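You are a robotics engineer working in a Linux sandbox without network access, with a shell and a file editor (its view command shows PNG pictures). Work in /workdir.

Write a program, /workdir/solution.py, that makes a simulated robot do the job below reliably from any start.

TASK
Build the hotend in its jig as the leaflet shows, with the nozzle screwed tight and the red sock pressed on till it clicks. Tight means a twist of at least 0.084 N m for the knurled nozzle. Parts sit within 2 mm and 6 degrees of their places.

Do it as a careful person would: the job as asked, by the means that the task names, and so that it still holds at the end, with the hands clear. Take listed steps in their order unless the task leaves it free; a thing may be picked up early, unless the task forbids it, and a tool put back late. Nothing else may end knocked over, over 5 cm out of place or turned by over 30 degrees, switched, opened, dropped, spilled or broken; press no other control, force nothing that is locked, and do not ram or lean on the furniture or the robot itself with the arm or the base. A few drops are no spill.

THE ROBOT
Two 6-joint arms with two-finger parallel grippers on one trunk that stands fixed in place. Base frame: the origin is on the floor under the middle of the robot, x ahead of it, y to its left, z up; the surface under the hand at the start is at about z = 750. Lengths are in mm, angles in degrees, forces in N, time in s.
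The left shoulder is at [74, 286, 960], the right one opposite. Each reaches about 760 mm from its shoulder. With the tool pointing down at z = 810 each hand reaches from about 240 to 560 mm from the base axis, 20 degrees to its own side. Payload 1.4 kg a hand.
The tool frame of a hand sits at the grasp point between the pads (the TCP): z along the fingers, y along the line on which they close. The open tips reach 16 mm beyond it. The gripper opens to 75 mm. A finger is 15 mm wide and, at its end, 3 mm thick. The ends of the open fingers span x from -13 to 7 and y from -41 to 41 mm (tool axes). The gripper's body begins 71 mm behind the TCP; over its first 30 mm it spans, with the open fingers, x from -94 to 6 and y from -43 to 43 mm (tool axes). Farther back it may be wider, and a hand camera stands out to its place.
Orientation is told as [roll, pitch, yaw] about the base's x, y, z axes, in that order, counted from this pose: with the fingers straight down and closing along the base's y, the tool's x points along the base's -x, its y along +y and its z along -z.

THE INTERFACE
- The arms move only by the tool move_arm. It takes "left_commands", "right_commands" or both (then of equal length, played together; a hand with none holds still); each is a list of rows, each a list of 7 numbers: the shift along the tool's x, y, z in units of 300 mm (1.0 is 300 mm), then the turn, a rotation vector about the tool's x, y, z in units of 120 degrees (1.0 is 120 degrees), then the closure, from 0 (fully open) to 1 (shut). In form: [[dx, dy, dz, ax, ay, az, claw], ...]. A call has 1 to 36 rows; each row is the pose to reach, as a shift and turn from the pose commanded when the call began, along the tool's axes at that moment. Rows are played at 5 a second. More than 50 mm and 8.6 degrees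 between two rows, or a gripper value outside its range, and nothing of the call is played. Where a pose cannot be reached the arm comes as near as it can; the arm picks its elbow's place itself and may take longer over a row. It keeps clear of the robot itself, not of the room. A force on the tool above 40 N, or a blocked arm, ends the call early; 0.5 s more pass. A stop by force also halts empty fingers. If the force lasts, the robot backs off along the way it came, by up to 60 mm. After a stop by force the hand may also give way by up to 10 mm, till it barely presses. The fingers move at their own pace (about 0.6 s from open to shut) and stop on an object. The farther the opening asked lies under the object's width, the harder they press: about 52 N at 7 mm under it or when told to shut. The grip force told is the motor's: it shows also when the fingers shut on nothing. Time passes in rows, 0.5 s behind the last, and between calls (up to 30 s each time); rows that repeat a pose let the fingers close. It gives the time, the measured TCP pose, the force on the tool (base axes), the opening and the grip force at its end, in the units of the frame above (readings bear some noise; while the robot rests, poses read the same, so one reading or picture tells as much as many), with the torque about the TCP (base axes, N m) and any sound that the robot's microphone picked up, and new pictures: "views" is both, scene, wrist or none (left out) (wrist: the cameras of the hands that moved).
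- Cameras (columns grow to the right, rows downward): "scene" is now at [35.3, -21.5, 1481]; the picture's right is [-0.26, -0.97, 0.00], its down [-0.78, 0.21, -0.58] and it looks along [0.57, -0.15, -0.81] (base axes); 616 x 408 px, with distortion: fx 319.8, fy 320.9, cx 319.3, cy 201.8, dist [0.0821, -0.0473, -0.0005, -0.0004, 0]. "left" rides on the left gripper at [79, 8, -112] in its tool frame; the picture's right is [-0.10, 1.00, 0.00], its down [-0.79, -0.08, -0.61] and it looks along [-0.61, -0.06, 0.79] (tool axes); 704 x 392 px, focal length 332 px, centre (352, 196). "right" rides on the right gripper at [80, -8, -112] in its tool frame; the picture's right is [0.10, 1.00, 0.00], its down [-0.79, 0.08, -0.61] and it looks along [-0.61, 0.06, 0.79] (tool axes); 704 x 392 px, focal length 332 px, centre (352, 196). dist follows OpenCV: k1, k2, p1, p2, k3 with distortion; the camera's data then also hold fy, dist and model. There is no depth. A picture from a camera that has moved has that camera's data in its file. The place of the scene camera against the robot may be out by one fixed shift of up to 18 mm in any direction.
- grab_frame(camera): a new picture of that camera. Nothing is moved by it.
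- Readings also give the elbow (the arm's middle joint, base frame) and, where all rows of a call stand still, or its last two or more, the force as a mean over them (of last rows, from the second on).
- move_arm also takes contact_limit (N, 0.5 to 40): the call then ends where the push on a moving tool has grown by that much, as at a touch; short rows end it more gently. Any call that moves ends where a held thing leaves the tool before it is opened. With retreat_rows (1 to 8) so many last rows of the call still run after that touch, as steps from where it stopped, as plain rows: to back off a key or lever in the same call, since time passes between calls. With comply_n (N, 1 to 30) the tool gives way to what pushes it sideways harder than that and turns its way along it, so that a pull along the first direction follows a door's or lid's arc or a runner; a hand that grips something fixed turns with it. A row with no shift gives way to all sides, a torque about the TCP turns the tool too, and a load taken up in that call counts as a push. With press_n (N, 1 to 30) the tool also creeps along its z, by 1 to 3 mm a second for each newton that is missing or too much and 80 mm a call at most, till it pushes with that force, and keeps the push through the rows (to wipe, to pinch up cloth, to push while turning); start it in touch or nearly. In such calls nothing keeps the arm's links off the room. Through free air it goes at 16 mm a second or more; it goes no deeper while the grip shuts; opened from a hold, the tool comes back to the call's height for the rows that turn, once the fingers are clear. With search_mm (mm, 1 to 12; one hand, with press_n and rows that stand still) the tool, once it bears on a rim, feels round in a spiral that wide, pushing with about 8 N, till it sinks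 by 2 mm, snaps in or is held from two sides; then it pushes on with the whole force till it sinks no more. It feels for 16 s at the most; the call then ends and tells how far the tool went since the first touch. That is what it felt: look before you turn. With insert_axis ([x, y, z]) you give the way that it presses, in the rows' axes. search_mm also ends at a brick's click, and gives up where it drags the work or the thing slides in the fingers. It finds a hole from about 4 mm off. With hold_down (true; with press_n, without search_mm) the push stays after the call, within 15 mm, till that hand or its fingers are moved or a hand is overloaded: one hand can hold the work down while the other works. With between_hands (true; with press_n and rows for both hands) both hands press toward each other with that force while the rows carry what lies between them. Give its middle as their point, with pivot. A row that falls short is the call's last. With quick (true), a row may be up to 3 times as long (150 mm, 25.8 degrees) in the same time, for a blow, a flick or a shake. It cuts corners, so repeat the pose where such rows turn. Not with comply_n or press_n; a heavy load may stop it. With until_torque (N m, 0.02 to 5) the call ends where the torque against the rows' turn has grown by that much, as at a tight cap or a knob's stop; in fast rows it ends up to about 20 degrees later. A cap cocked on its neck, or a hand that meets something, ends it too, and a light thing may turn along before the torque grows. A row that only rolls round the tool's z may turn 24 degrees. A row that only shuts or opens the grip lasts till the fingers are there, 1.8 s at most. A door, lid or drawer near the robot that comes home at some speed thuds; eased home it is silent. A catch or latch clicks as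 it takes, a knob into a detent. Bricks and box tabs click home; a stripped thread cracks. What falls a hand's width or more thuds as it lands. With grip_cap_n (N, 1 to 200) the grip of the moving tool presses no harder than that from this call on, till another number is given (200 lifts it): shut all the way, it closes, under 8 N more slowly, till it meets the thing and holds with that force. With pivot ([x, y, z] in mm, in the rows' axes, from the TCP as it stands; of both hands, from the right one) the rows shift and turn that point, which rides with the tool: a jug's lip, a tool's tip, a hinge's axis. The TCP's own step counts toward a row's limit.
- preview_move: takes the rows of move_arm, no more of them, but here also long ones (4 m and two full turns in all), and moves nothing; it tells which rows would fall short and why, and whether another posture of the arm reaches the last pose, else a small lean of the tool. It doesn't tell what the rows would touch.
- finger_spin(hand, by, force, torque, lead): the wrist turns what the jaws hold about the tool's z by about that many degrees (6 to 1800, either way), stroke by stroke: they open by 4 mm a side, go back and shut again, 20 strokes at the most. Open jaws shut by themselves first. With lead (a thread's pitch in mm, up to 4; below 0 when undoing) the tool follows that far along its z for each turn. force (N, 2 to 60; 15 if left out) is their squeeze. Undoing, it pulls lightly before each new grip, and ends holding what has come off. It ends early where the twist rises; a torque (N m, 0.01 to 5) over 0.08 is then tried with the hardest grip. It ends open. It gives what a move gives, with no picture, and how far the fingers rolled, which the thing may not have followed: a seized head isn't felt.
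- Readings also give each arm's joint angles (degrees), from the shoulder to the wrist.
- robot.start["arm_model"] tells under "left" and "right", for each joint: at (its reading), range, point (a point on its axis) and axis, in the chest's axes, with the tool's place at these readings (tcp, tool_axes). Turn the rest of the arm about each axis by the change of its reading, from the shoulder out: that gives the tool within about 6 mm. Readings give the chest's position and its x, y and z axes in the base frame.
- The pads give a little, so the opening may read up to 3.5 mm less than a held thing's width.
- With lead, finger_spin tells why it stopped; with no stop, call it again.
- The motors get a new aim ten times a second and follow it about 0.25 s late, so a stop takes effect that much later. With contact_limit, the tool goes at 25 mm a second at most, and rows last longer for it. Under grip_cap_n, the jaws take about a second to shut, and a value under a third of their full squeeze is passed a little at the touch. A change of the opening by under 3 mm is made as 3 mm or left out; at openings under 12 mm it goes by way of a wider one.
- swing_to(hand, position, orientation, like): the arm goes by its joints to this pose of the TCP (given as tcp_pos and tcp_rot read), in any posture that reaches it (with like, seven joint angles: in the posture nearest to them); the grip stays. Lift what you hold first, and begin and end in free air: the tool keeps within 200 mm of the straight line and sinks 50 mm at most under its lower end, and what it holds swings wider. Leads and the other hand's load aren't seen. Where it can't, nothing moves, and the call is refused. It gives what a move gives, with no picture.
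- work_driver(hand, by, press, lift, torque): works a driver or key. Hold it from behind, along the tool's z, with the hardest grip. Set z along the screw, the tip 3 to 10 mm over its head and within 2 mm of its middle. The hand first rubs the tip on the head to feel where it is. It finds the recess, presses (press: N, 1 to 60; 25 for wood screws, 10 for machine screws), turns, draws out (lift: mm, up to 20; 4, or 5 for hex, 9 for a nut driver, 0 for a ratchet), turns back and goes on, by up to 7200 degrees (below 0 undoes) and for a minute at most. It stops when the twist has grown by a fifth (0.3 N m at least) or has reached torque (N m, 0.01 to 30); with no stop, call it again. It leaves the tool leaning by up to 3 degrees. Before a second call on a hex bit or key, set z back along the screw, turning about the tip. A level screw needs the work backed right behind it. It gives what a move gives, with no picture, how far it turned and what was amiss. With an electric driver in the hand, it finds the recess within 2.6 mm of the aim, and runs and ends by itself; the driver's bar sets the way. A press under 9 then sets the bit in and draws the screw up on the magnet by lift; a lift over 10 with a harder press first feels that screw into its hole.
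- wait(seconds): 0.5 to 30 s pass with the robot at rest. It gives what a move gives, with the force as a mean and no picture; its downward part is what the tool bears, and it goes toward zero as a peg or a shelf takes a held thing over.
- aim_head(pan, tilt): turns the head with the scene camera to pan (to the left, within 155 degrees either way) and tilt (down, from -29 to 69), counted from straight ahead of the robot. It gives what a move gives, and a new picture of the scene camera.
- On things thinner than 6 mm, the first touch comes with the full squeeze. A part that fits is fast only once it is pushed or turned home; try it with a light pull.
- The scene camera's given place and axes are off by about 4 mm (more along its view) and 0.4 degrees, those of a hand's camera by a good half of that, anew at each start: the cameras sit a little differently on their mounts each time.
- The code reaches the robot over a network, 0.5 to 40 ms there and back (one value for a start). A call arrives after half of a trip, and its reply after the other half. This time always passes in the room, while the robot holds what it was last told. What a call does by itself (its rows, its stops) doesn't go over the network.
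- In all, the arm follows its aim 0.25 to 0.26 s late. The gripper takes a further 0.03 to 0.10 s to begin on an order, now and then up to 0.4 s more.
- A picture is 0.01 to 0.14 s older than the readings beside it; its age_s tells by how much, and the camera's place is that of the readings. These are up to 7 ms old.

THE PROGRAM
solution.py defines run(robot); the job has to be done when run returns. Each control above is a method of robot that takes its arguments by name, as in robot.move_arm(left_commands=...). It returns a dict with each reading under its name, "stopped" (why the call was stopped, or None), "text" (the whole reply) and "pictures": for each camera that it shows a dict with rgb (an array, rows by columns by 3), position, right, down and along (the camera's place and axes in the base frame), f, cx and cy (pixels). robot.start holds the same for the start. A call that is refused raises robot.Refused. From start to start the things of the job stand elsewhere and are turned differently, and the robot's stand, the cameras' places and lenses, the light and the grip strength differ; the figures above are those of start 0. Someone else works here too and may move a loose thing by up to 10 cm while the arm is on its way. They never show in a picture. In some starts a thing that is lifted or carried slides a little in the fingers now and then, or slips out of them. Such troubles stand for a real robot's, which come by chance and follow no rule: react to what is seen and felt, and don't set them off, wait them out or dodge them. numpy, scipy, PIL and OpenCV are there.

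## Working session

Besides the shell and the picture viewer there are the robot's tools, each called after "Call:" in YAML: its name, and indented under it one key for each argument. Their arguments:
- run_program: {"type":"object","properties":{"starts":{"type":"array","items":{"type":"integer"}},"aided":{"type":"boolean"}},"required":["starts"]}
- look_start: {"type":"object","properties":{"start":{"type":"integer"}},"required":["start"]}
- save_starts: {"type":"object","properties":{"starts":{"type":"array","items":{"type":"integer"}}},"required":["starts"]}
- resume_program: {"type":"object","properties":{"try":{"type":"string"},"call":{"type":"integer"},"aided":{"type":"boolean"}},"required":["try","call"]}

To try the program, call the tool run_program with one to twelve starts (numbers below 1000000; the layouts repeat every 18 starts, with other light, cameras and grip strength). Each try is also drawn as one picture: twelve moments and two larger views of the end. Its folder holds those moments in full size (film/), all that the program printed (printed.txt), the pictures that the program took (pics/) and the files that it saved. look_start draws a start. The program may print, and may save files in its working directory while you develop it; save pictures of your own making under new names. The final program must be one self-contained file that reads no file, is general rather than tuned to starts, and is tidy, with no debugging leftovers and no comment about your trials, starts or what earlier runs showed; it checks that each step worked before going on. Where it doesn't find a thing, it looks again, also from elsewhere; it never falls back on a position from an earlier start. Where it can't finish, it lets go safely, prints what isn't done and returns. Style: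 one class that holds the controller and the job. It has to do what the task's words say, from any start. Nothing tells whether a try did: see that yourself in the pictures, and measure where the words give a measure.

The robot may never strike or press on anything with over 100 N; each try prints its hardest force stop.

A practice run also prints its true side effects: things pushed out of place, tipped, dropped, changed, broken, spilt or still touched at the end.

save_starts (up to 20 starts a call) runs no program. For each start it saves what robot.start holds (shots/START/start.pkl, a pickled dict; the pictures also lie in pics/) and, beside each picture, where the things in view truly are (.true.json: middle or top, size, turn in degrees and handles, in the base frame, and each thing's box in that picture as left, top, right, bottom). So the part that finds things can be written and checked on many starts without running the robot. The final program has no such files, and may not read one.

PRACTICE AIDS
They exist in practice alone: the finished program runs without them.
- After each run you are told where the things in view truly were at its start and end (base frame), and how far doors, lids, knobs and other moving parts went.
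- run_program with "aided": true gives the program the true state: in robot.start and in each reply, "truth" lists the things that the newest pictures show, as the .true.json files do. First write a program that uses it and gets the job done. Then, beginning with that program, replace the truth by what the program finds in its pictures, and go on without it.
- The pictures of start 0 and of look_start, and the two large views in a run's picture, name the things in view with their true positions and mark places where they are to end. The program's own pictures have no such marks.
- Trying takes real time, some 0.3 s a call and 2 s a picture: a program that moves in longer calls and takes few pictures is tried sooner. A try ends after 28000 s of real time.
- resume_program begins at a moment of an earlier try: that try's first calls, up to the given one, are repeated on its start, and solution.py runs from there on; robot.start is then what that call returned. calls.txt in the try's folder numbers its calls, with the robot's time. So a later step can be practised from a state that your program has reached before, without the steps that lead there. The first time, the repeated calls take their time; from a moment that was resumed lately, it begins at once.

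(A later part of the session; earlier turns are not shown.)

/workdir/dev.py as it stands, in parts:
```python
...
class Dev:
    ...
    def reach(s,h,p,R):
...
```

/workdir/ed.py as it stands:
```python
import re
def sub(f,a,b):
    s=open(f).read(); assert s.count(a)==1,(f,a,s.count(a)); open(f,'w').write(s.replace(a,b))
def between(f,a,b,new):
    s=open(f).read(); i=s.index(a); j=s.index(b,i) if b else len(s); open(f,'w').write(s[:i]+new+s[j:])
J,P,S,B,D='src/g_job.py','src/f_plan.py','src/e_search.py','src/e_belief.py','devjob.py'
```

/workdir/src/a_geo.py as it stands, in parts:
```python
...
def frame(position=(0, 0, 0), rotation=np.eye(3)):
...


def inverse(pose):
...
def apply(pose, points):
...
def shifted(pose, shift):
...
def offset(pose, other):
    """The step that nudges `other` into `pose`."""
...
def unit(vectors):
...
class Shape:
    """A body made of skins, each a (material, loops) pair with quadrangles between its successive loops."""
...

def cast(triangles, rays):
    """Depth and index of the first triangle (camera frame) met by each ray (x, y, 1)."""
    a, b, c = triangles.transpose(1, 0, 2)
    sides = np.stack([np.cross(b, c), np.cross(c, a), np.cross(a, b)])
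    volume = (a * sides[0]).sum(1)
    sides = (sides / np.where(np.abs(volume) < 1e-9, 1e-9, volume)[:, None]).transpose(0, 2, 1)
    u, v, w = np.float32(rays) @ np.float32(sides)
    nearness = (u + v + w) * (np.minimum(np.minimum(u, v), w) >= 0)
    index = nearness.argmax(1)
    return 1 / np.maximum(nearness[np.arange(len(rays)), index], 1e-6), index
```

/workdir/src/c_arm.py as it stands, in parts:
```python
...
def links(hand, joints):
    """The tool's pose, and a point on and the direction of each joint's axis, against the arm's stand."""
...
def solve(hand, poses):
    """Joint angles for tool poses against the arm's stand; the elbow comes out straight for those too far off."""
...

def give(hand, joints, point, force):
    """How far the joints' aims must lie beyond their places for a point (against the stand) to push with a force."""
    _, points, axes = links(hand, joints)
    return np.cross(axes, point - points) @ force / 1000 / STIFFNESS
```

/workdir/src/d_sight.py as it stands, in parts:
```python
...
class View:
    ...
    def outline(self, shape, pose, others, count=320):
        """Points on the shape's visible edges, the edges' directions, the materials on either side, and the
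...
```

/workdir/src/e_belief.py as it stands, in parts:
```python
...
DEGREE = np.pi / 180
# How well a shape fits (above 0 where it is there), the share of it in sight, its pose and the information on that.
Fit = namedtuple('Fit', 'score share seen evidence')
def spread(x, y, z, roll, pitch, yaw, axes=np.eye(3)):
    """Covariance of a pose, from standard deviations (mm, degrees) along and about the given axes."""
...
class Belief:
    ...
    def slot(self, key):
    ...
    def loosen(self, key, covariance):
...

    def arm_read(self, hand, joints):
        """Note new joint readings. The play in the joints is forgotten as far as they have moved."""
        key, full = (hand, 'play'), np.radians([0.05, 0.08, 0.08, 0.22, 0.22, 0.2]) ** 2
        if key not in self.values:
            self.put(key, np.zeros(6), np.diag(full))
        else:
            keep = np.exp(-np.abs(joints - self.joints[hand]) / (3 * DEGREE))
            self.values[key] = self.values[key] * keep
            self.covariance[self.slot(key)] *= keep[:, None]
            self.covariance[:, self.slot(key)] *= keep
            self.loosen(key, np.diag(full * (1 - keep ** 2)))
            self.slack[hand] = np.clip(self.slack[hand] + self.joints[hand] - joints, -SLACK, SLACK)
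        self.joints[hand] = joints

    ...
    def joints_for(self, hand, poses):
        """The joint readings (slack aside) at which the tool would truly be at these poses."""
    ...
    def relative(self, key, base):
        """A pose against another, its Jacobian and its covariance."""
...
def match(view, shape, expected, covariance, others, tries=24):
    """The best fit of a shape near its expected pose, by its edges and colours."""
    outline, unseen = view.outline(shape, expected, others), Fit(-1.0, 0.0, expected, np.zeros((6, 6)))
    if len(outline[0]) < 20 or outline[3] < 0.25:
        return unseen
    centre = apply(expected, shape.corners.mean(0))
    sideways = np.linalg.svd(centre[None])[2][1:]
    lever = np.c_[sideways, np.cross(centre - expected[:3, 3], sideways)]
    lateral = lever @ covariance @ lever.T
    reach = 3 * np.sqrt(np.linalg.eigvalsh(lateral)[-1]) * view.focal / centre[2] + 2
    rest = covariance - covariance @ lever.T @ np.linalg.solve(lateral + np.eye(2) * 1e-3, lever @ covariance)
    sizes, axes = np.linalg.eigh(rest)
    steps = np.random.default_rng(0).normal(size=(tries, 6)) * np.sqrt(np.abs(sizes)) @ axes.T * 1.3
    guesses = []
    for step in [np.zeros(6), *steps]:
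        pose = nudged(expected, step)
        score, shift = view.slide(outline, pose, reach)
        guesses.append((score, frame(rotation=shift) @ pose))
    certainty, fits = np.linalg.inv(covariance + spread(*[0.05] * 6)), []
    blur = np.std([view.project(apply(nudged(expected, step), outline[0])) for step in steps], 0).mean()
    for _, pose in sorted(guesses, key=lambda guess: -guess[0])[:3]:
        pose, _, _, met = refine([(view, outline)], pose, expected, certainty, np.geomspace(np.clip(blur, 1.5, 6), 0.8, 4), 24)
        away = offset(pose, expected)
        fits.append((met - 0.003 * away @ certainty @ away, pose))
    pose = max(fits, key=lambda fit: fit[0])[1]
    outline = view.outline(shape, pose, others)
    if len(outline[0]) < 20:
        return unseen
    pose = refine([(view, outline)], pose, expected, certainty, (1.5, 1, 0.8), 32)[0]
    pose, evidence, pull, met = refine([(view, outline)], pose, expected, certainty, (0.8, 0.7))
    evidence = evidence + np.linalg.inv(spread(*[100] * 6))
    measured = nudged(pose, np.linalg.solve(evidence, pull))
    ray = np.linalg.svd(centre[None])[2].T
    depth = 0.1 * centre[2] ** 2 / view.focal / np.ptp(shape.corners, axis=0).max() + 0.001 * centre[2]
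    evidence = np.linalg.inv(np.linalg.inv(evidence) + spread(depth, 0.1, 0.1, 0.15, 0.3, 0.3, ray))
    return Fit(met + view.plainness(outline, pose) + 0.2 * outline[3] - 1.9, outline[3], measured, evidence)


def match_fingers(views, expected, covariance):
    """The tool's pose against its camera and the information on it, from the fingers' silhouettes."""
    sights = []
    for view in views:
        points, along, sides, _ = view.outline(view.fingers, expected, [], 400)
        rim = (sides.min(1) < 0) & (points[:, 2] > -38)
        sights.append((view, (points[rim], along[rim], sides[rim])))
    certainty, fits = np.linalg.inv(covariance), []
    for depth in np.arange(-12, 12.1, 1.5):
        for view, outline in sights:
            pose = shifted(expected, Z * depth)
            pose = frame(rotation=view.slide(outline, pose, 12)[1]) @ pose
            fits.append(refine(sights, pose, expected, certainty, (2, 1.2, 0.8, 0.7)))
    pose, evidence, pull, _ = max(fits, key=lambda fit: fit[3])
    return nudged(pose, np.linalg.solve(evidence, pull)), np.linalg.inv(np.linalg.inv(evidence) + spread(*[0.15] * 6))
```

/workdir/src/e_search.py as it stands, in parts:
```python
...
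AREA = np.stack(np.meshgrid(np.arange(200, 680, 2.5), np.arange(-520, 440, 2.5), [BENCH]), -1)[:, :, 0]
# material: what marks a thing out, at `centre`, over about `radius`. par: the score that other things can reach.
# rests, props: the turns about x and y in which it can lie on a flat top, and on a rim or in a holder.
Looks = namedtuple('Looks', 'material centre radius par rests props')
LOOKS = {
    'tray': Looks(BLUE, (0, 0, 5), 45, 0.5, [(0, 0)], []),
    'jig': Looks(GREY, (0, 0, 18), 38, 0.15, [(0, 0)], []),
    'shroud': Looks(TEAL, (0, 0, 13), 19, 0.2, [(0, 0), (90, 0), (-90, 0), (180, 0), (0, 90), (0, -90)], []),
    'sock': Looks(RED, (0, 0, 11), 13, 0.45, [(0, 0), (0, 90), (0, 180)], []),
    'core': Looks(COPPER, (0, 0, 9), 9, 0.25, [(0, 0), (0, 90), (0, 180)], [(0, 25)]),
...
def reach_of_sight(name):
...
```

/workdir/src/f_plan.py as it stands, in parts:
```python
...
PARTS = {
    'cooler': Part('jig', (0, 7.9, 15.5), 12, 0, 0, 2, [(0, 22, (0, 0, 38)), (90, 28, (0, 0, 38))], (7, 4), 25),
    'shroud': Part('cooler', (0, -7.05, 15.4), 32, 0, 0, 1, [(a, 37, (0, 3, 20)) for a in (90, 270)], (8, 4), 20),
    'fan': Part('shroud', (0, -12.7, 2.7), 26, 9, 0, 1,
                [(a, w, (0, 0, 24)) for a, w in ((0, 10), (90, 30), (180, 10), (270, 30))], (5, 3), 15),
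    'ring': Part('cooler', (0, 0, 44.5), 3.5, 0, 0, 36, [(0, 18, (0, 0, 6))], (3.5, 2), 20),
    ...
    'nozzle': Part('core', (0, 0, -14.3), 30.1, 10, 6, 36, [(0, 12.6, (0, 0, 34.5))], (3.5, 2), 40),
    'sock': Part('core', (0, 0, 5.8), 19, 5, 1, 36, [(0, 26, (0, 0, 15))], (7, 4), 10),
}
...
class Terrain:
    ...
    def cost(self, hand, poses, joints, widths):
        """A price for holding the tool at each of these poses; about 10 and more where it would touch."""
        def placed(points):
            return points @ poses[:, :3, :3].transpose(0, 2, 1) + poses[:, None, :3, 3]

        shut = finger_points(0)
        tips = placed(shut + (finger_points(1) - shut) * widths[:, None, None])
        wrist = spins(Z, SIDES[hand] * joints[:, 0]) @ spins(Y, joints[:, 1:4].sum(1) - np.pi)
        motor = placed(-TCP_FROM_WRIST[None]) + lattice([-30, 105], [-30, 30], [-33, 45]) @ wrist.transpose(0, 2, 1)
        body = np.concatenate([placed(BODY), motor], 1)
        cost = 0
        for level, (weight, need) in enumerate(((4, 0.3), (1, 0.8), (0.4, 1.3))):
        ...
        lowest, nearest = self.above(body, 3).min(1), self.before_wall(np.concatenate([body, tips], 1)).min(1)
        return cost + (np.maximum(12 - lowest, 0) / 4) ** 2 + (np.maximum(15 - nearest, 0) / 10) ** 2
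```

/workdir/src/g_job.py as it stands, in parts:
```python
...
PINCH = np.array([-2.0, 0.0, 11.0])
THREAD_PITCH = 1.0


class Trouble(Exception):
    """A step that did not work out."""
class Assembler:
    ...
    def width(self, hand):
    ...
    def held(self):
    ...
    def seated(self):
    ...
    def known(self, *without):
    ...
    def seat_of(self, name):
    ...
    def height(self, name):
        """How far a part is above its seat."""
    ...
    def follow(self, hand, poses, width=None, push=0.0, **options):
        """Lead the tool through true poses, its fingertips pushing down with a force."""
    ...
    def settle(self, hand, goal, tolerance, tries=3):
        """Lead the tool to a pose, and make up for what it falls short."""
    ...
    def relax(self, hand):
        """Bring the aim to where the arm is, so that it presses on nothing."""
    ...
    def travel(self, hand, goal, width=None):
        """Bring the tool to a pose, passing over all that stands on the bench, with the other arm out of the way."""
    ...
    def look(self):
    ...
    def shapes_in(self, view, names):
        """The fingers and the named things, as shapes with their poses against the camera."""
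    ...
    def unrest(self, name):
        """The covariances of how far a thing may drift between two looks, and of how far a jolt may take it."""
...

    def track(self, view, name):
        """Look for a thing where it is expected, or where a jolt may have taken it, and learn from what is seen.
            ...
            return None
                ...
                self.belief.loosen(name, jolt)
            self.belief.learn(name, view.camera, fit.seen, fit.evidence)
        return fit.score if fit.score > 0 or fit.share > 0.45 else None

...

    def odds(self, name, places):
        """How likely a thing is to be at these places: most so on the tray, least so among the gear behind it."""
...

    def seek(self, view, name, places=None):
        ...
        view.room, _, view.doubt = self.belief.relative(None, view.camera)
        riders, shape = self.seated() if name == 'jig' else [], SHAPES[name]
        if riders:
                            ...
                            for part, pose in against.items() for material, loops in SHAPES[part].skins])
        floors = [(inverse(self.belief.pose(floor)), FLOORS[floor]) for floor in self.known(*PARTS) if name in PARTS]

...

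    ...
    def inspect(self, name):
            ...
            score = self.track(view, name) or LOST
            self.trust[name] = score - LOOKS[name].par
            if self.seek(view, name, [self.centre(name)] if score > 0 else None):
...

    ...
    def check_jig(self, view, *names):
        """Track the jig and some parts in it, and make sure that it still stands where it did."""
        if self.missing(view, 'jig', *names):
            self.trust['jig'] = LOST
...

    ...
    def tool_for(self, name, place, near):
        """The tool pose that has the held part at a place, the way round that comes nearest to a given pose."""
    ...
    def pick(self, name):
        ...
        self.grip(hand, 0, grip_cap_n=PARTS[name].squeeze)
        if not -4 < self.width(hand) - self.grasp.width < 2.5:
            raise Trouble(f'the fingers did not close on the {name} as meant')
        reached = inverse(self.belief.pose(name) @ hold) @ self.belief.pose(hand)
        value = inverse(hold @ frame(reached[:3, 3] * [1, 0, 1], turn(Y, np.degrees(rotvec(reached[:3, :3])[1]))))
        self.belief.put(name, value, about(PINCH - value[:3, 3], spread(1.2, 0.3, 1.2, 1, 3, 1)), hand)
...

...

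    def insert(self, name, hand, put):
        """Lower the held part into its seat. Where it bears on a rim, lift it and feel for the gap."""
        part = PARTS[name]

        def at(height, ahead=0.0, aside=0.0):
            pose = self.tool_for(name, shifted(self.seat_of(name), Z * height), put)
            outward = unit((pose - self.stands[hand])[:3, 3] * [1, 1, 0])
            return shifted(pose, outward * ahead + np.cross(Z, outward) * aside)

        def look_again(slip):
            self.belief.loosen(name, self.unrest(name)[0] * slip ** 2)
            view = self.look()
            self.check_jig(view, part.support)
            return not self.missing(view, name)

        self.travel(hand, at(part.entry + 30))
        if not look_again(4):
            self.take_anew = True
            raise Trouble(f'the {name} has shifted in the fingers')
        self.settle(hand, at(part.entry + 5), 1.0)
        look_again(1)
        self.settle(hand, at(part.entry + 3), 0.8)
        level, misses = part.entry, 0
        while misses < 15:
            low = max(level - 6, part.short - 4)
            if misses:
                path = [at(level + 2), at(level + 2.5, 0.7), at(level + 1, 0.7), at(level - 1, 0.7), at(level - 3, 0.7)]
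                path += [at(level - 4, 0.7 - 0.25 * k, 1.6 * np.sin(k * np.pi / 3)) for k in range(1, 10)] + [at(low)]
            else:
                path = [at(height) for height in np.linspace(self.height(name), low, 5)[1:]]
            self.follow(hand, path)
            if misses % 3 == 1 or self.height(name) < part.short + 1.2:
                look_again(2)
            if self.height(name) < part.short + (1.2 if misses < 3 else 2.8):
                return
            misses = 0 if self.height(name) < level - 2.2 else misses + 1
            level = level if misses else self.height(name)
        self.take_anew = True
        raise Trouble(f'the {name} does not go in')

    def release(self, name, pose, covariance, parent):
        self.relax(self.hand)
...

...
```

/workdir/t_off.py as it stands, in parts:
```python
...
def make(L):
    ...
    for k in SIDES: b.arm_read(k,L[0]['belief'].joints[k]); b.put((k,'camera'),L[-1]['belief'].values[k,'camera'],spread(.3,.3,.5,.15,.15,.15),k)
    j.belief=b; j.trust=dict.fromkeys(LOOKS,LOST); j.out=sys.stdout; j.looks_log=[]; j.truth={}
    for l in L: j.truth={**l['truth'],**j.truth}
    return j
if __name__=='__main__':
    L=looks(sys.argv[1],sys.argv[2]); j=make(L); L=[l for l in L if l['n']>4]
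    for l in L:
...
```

View /workdir/v/a.png

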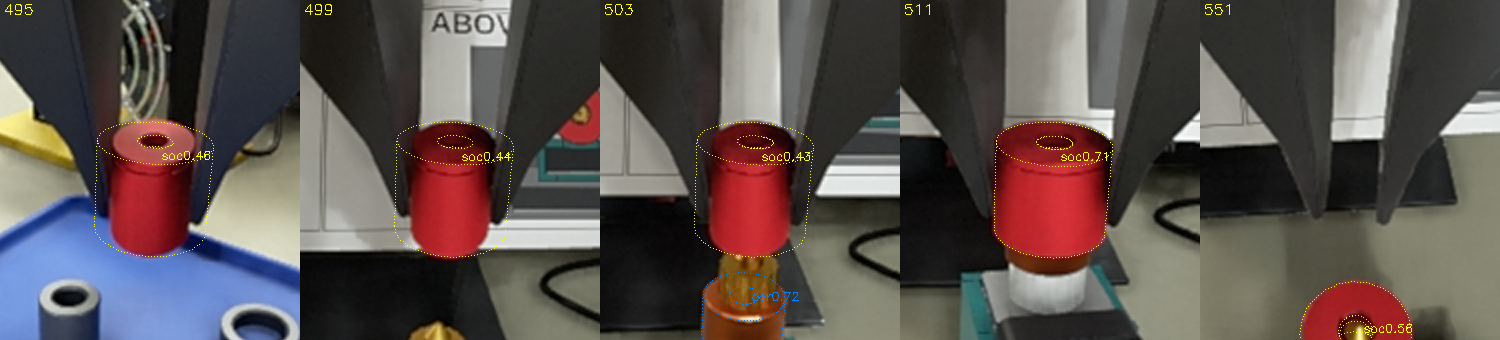

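```bash
cd /workdir; export OPENBLAS_NUM_THREADS=1; python3 - <<'E'
from ed import *
sub('src/a_geo.py',"""axis=0)


def cast(""",'''axis=0)

    def skins_at(self, pose):
        return [(material, [apply(pose, loop) for loop in loops]) for material, loops in self.skins]


def cast(''')
sub(B,"(above 0 where it is there)","(2 to 3 where it is there)")
sub(B,"Fit(-1.0, 0.0, expected","Fit(0.0, 0.0, expected")
sub(B," + 0.2 * outline[3] - 1.9,"," + 0.2 * outline[3],")
sub(B,"    centre = apply(expected, shape.corners.mean(0))\n","    centre, covariance = apply(expected, shape.corners.mean(0)), covariance + spread(*[0.8] * 6)\n")
sub(B,"np.linalg.inv(covariance + spread(*[0.05] * 6)), []","np.linalg.inv(covariance), []")
sub(B,"    def arm_read(",'''    def doubt_arm(self, hand):
        self.loosen((hand, 'offset'), np.diag(np.radians([0.3, 0.4, 0.4, 0.8, 0.8, 0.8]) ** 2))

    def arm_read(''')
sub(S,"par: the score that other things can reach.","""least: the score that it has in poor light.
# par: the score that other things can reach.""")
sub(S,"# par: the score that other things can reach.\n# rests, props: the turns about x and y in which it can lie on a flat top, and on a rim or in a holder.","# par: the score that other things can reach. rests, props: the turns about x and y in which it can lie on a flat top,\n# and on a rim or in a holder.")
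sub(S,"radius par rests","radius least par rests")
for n,p in dict(tray=(2.0,2.45),jig=(1.85,2.1),shroud=(1.9,2.15),sock=(1.9,2.4),core=(1.75,2.2),cooler=(1.9,2.1),fan=(1.9,2.45),ring=(1.55,2.4),nozzle=(1.7,2.25)).items():
    s=open(S).read(); s,k=re.subn(r"('%s': Looks\(\w+, \(.*?\), \d+, )[\d.]+"%n,lambda m:m.group(1)+'%s, %s'%p,s); assert k==1; open(S,'w').write(s)
between(J,"    def track(","    def odds(",'''    def shape_of(self, name):
        """A thing's shape; that of the soft sock is squashed while the fingers hold it."""
        if name == self.held() == 'sock':
            return Shape(*SHAPES[name].skins_at(np.diag([1, min((self.width(self.hand) + 0.5) / self.grasp.width, 1), 1, 1])))
        return SHAPES[name]

    def learn(self, view, name, fit):
        """Take in a fit, the less so the weaker it is. The tray's round rim shows no sharp edges."""
        weight = np.clip((fit.score - LOOKS[name].least) / 0.4, 0.3, 1) ** 2 / (25 if name == 'tray' else 1)
        expected, _, covariance = self.belief.relative(name, view.camera)
        miss = offset(fit.seen, expected)
        if miss @ np.linalg.solve(covariance + np.linalg.inv(fit.evidence * weight), miss) > 25:
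            self.belief.loosen(name, self.unrest(name)[1])
            if name == 'jig':
                self.belief.doubt_arm(self.hand)
        self.belief.learn(name, view.camera, fit.seen, fit.evidence * weight)

    def track(self, view, name):
        """Look for a thing where it is expected, or where a jolt may have taken it, and learn from what is seen.
        Gives the fit's score above the least, or None where too little of the thing is in sight to tell."""
        drift, jolt = self.unrest(name)
        self.belief.loosen(name, drift)
        expected, jacobian, covariance = self.belief.relative(name, view.camera)
        if np.linalg.norm(expected[:3, 3]) > reach_of_sight(name):
            return None
        shape, others, own = self.shape_of(name), self.shapes_in(view, self.known(name)), jacobian[:, self.belief.slot(name)]
        fit, least = match(view, shape, expected, covariance, others), LOOKS[name].least
        if fit.share and fit.score < 2.6:
            wide = match(view, shape, expected, covariance + own @ jolt @ own.T + spread(2, 2, 2, 1, 1, 1), others, 60)
            fit = wide if wide.score > max(fit.score + 0.1, least + 0.25, 2) else fit
        if fit.score > least:
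            self.learn(view, name, fit)
        return fit.score - least if fit.score > least or fit.share > 0.45 else None

    def missing(self, view, *names):
        """Track things in a view. True where some of them should show in it, and none does."""
        scores = [score for name in dict.fromkeys(names) if (score := self.track(view, name)) is not None]
        return bool(scores) and max(scores) < -0.1

''')
between(J,"        riders, shape = self.seated() if name == 'jig'","        floors = [","""        riders = self.seated() if name == 'jig' else []
        shape = Shape(*SHAPES[name].skins, *[skin for part in riders
                                             for skin in SHAPES[part].skins_at(self.belief.relative(part, name)[0])])
""")
sub(J,"""            self.belief.learn(name, view.camera, fit.seen, fit.evidence)
            self.trust[name] = trust""","""            self.learn(view, name, fit)
            self.trust[name] = trust""")
sub(J,"self.trust[name] = score - LOOKS[name].par","self.trust[name] = score + LOOKS[name].least - LOOKS[name].par")
sub(J,"if self.missing(view, 'jig', *names):","if self.missing(view, 'jig', *self.seated()[1:2], *names):")
sub(J,"if not -4 < self.width(hand) - self.grasp.width < 2.5:","if not (-10 if name == 'sock' else -4) < self.width(hand) - self.grasp.width < 2.5:")
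sub(J,"value = inverse(hold @ frame(reached","value = inverse(self.grasp.pose @ frame(reached")
sub(P,"[(0, 26, (0, 0, 15))], (7, 4), 10)","[(0, 26, (0, 0, 15))], (7, 4), 5)")
sub(P,"        return cost + (np.maximum(12 - lowest","""        trunk = np.where((np.abs(body[..., 1]) < 220) & (body[..., 2] < 950), 185 - body[..., 0], 0).max(1)
        return cost + (np.maximum(trunk, 0) / 6) ** 2 + (np.maximum(12 - lowest""")
sub('src/c_arm.py',"def give(hand,",'''def drift(hand, joints, point):
    """Which way a point (against the stand) slides over the bench for each millimetre that it is pushed up."""
    _, points, axes = links(hand, joints)
    way = give(hand, joints, point, Z) @ np.cross(axes, point - points)
    return way / way[2] - Z


def give(hand,''')
between(J,"    def insert(","    def release(",'''    def insert(self, name, hand, put):
        """Lower the held part into its seat. Where it bears on a rim, lift it, aim anew and feel for the gap."""
        part, joints = PARTS[name], self.belief.joints_for(hand, put)
        slide = drift(hand, joints, apply(links(hand, joints)[0], PINCH))
        ahead = unit(slide)

        def at(height, back=0.0, aside=0.0):
            pose = self.tool_for(name, shifted(self.seat_of(name), Z * height), put)
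            return shifted(pose, np.cross(Z, ahead) * aside - ahead * (back + min(np.linalg.norm(slide), 1) * 0.6))

        def look_again(slip):
            self.belief.loosen(name, self.unrest(name)[0] * slip ** 2)
            view = self.look()
            self.check_jig(view, part.support)
            return not self.missing(view, name)

        self.travel(hand, at(part.entry + 30))
        if not look_again(4):
            self.take_anew = True
            raise Trouble(f'the {name} has shifted in the fingers')
        self.settle(hand, at(part.entry + 5), 1.0)
        look_again(1)
        self.settle(hand, at(part.entry + 3), 0.8)
        level, misses = part.entry, 0
        while misses < len(PECKS):
            low, (back, aside) = max(level - 6, part.short - 4), PECKS[misses]
            if misses:
                self.relax(hand)
                self.settle(hand, at(level + 3, back, aside), 0.8)
            path = [at(height, back, aside) for height in np.linspace(self.height(name), low, 5)[1:]]
            if misses:
                path += [at(low, back, aside + 2.5 * np.sin(k * np.pi / 3)) for k in range(1, 7)]
            self.follow(hand, path)
            if misses % 2 or self.height(name) < part.short + 1.2:
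                look_again(2)
            if self.height(name) < part.short + (1.2 if misses < 2 else 2.8):
                return
            misses = 0 if self.height(name) < level - 2.2 else misses + 1
            level = level if misses else self.height(name)
        self.take_anew = True
        raise Trouble(f'the {name} does not go in')

''')
sub(J,"THREAD_PITCH = 1.0\n","THREAD_PITCH = 1.0\n# How far behind and beside its aim a part is set down, try after try.\nPECKS = ((0, 0), (0, 0), (1, 0), (-1, 0), (0, 1), (0, -1), (2, 0), (-2, 0), (0.5, 2), (0.5, -2))\n")
sub('t_off.py',"L=[l for l in L if l['n']>4]","L=[l for l in L if l['width']<5 and l['n'] not in (7,17) and l['n']<int(sys.argv[3])] if int(sys.argv[1])>=28 else [l for l in L if l['n']>4]")
sub('t_off.py',"j.truth={}\n","j.truth={}; j.reply={}\n")
E
python3 t_off.py 29 3 60 | sed 's/  */ /g' | cut -c1-130 | grep "tray\|jig\|cooler\|view" | grep -v noseek
```

```text
 #11 SEEK tray 0.28 beat -1.00 2s vs truth [11.6 13.2 -0. ] yaw -86/-90 tilt 0/0
 #11 SEEK jig 0.05 beat -1.00 4s vs truth [23.5 12.3 0.5] yaw 31/26 tilt 0/0
view 11 left 7
 #21 tray 0.91 moved [-2.5 -6.5 -0. 0. 0. -1.6] vs truth [ 3.8 6.7 -0. ] yaw -87/-90 tilt 0/0
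 #21 jig 0.52 moved [ 4.8 -0.6 -0. -0. 0. 0.2] vs truth [20.3 4.7 0.5] yaw 30/26 tilt 0/0
 #21 SEEK jig 0.30 beat 0.05 1s vs truth [20.9 5.1 0.5] yaw 30/26 tilt 0/0
view 21 right 2
 #25 tray 0.96 moved [-0.6 -1.5 -0. -0. -0. -0.9] vs truth [ 6.8 5.5 -0. ] yaw -87/-90 tilt 0/0
 #25 SEEK cooler 0.31 beat -1.00 2s vs truth [14.3 -2.1 -2.1] yaw 93/-90 tilt 2/0
view 25 left 7
 #30 tray 1.05 moved [ 1.1 0.1 -0. 0. 0. -0.4] vs truth [ 7.6 4.7 -0. ] yaw -88/-90 tilt 0/0
 #30 jig 0.59 moved [ 2.1 1.4 -0. -0. 0. 0.1] vs truth [19. 4.1 0.5] yaw 29/26 tilt 0/0
 #30 cooler 0.78 moved [-2.5 5.5 1.2 -0.3 2.2 -0.8] vs truth [14.1 6.1 -0.8] yaw 93/-90 tilt 0/0
view 30 right 2
 #34 jig 0.57 moved [-2.1 -0.4 0. 0. 0. -0.6] vs truth [16.9 5.8 0.5] yaw 29/26 tilt 0/0
 #34 cooler 0.81 moved [-0.9 -0.5 0.6 -0.2 0.1 -0.3] vs truth [11. 6.8 -0.4] yaw 92/-90 tilt 0/0
view 34 right 1
 #38 tray 1.05 moved [-0. -0.3 -0. 0. 0. -0.1] vs truth [ 6.8 7.9 -0.1] yaw -88/-90 tilt 0/0
 #38 jig 0.68 moved [ 0.5 0.8 -0. -0. -0. 0.1] vs truth [15.4 6.4 0.5] yaw 29/26 tilt 0/0
 #38 cooler 0.86 moved [-0.1 0.2 0.2 0.3 -0.3 0.1] vs truth [10.8 7.4 -0.3] yaw 92/-90 tilt 0/0
view 38 right 1
{'tray': 0.28, 'jig': 0.3, 'shroud': 0.79, 'sock': 0.7, 'core': 0.49, 'cooler': 0.31, 'fan': 0.45, 'ring': 0.51, 'nozzle': 0.23}
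```

```bash
cd /workdir && ls && wc -l src/*.py && cat solution.py
```

```text
__pycache__
an1.py
an2.py
an3.py
an4.py
bun.py
dev.py
devjob.py
dv.py
ed.py
fin3.pkl
geo.py
jigfits.pkl
kin.py
lg.py
m2.py
m_all.py
m_all2.py
m_col.py
m_fin.py
m_fin2.py
m_fin3.py
m_jig.py
m_parts.py
m_stack.py
m_tray.py
mont.py
old_shapes.py
pics
plt.py
runs
sheet.py
shots
sights.pkl
solution.py
src
src_old1
src_old2
start0
t.py
t1.py
t2.py
t3.py
t4.py
t5.py
t6.py
t_an.py
t_an2.py
t_b.py
t_c.py
t_cp.py
t_cp2.py
t_feat.py
t_feat2.py
t_j.py
t_off.py
t_p.py
t_s2.py
t_s3.py
t_sc.py
t_search.py
t_set.py
t_trk.py
t_v1.py
tab.py
tab2.py
v
vis0.py
  115 src/a_geo.py
   64 src/b_shapes.py
   77 src/c_arm.py
  167 src/d_sight.py
  169 src/e_belief.py
  105 src/e_search.py
  109 src/f_plan.py
  691 src/g_job.py
 1497 total
import sys; sys.path.insert(0,'/workdir')
from devjob import *
def run(robot):
    j=Dev(robot)
    def main():
        j.attempt(j.survey); j.carry_on()
    j.guard(main)
```

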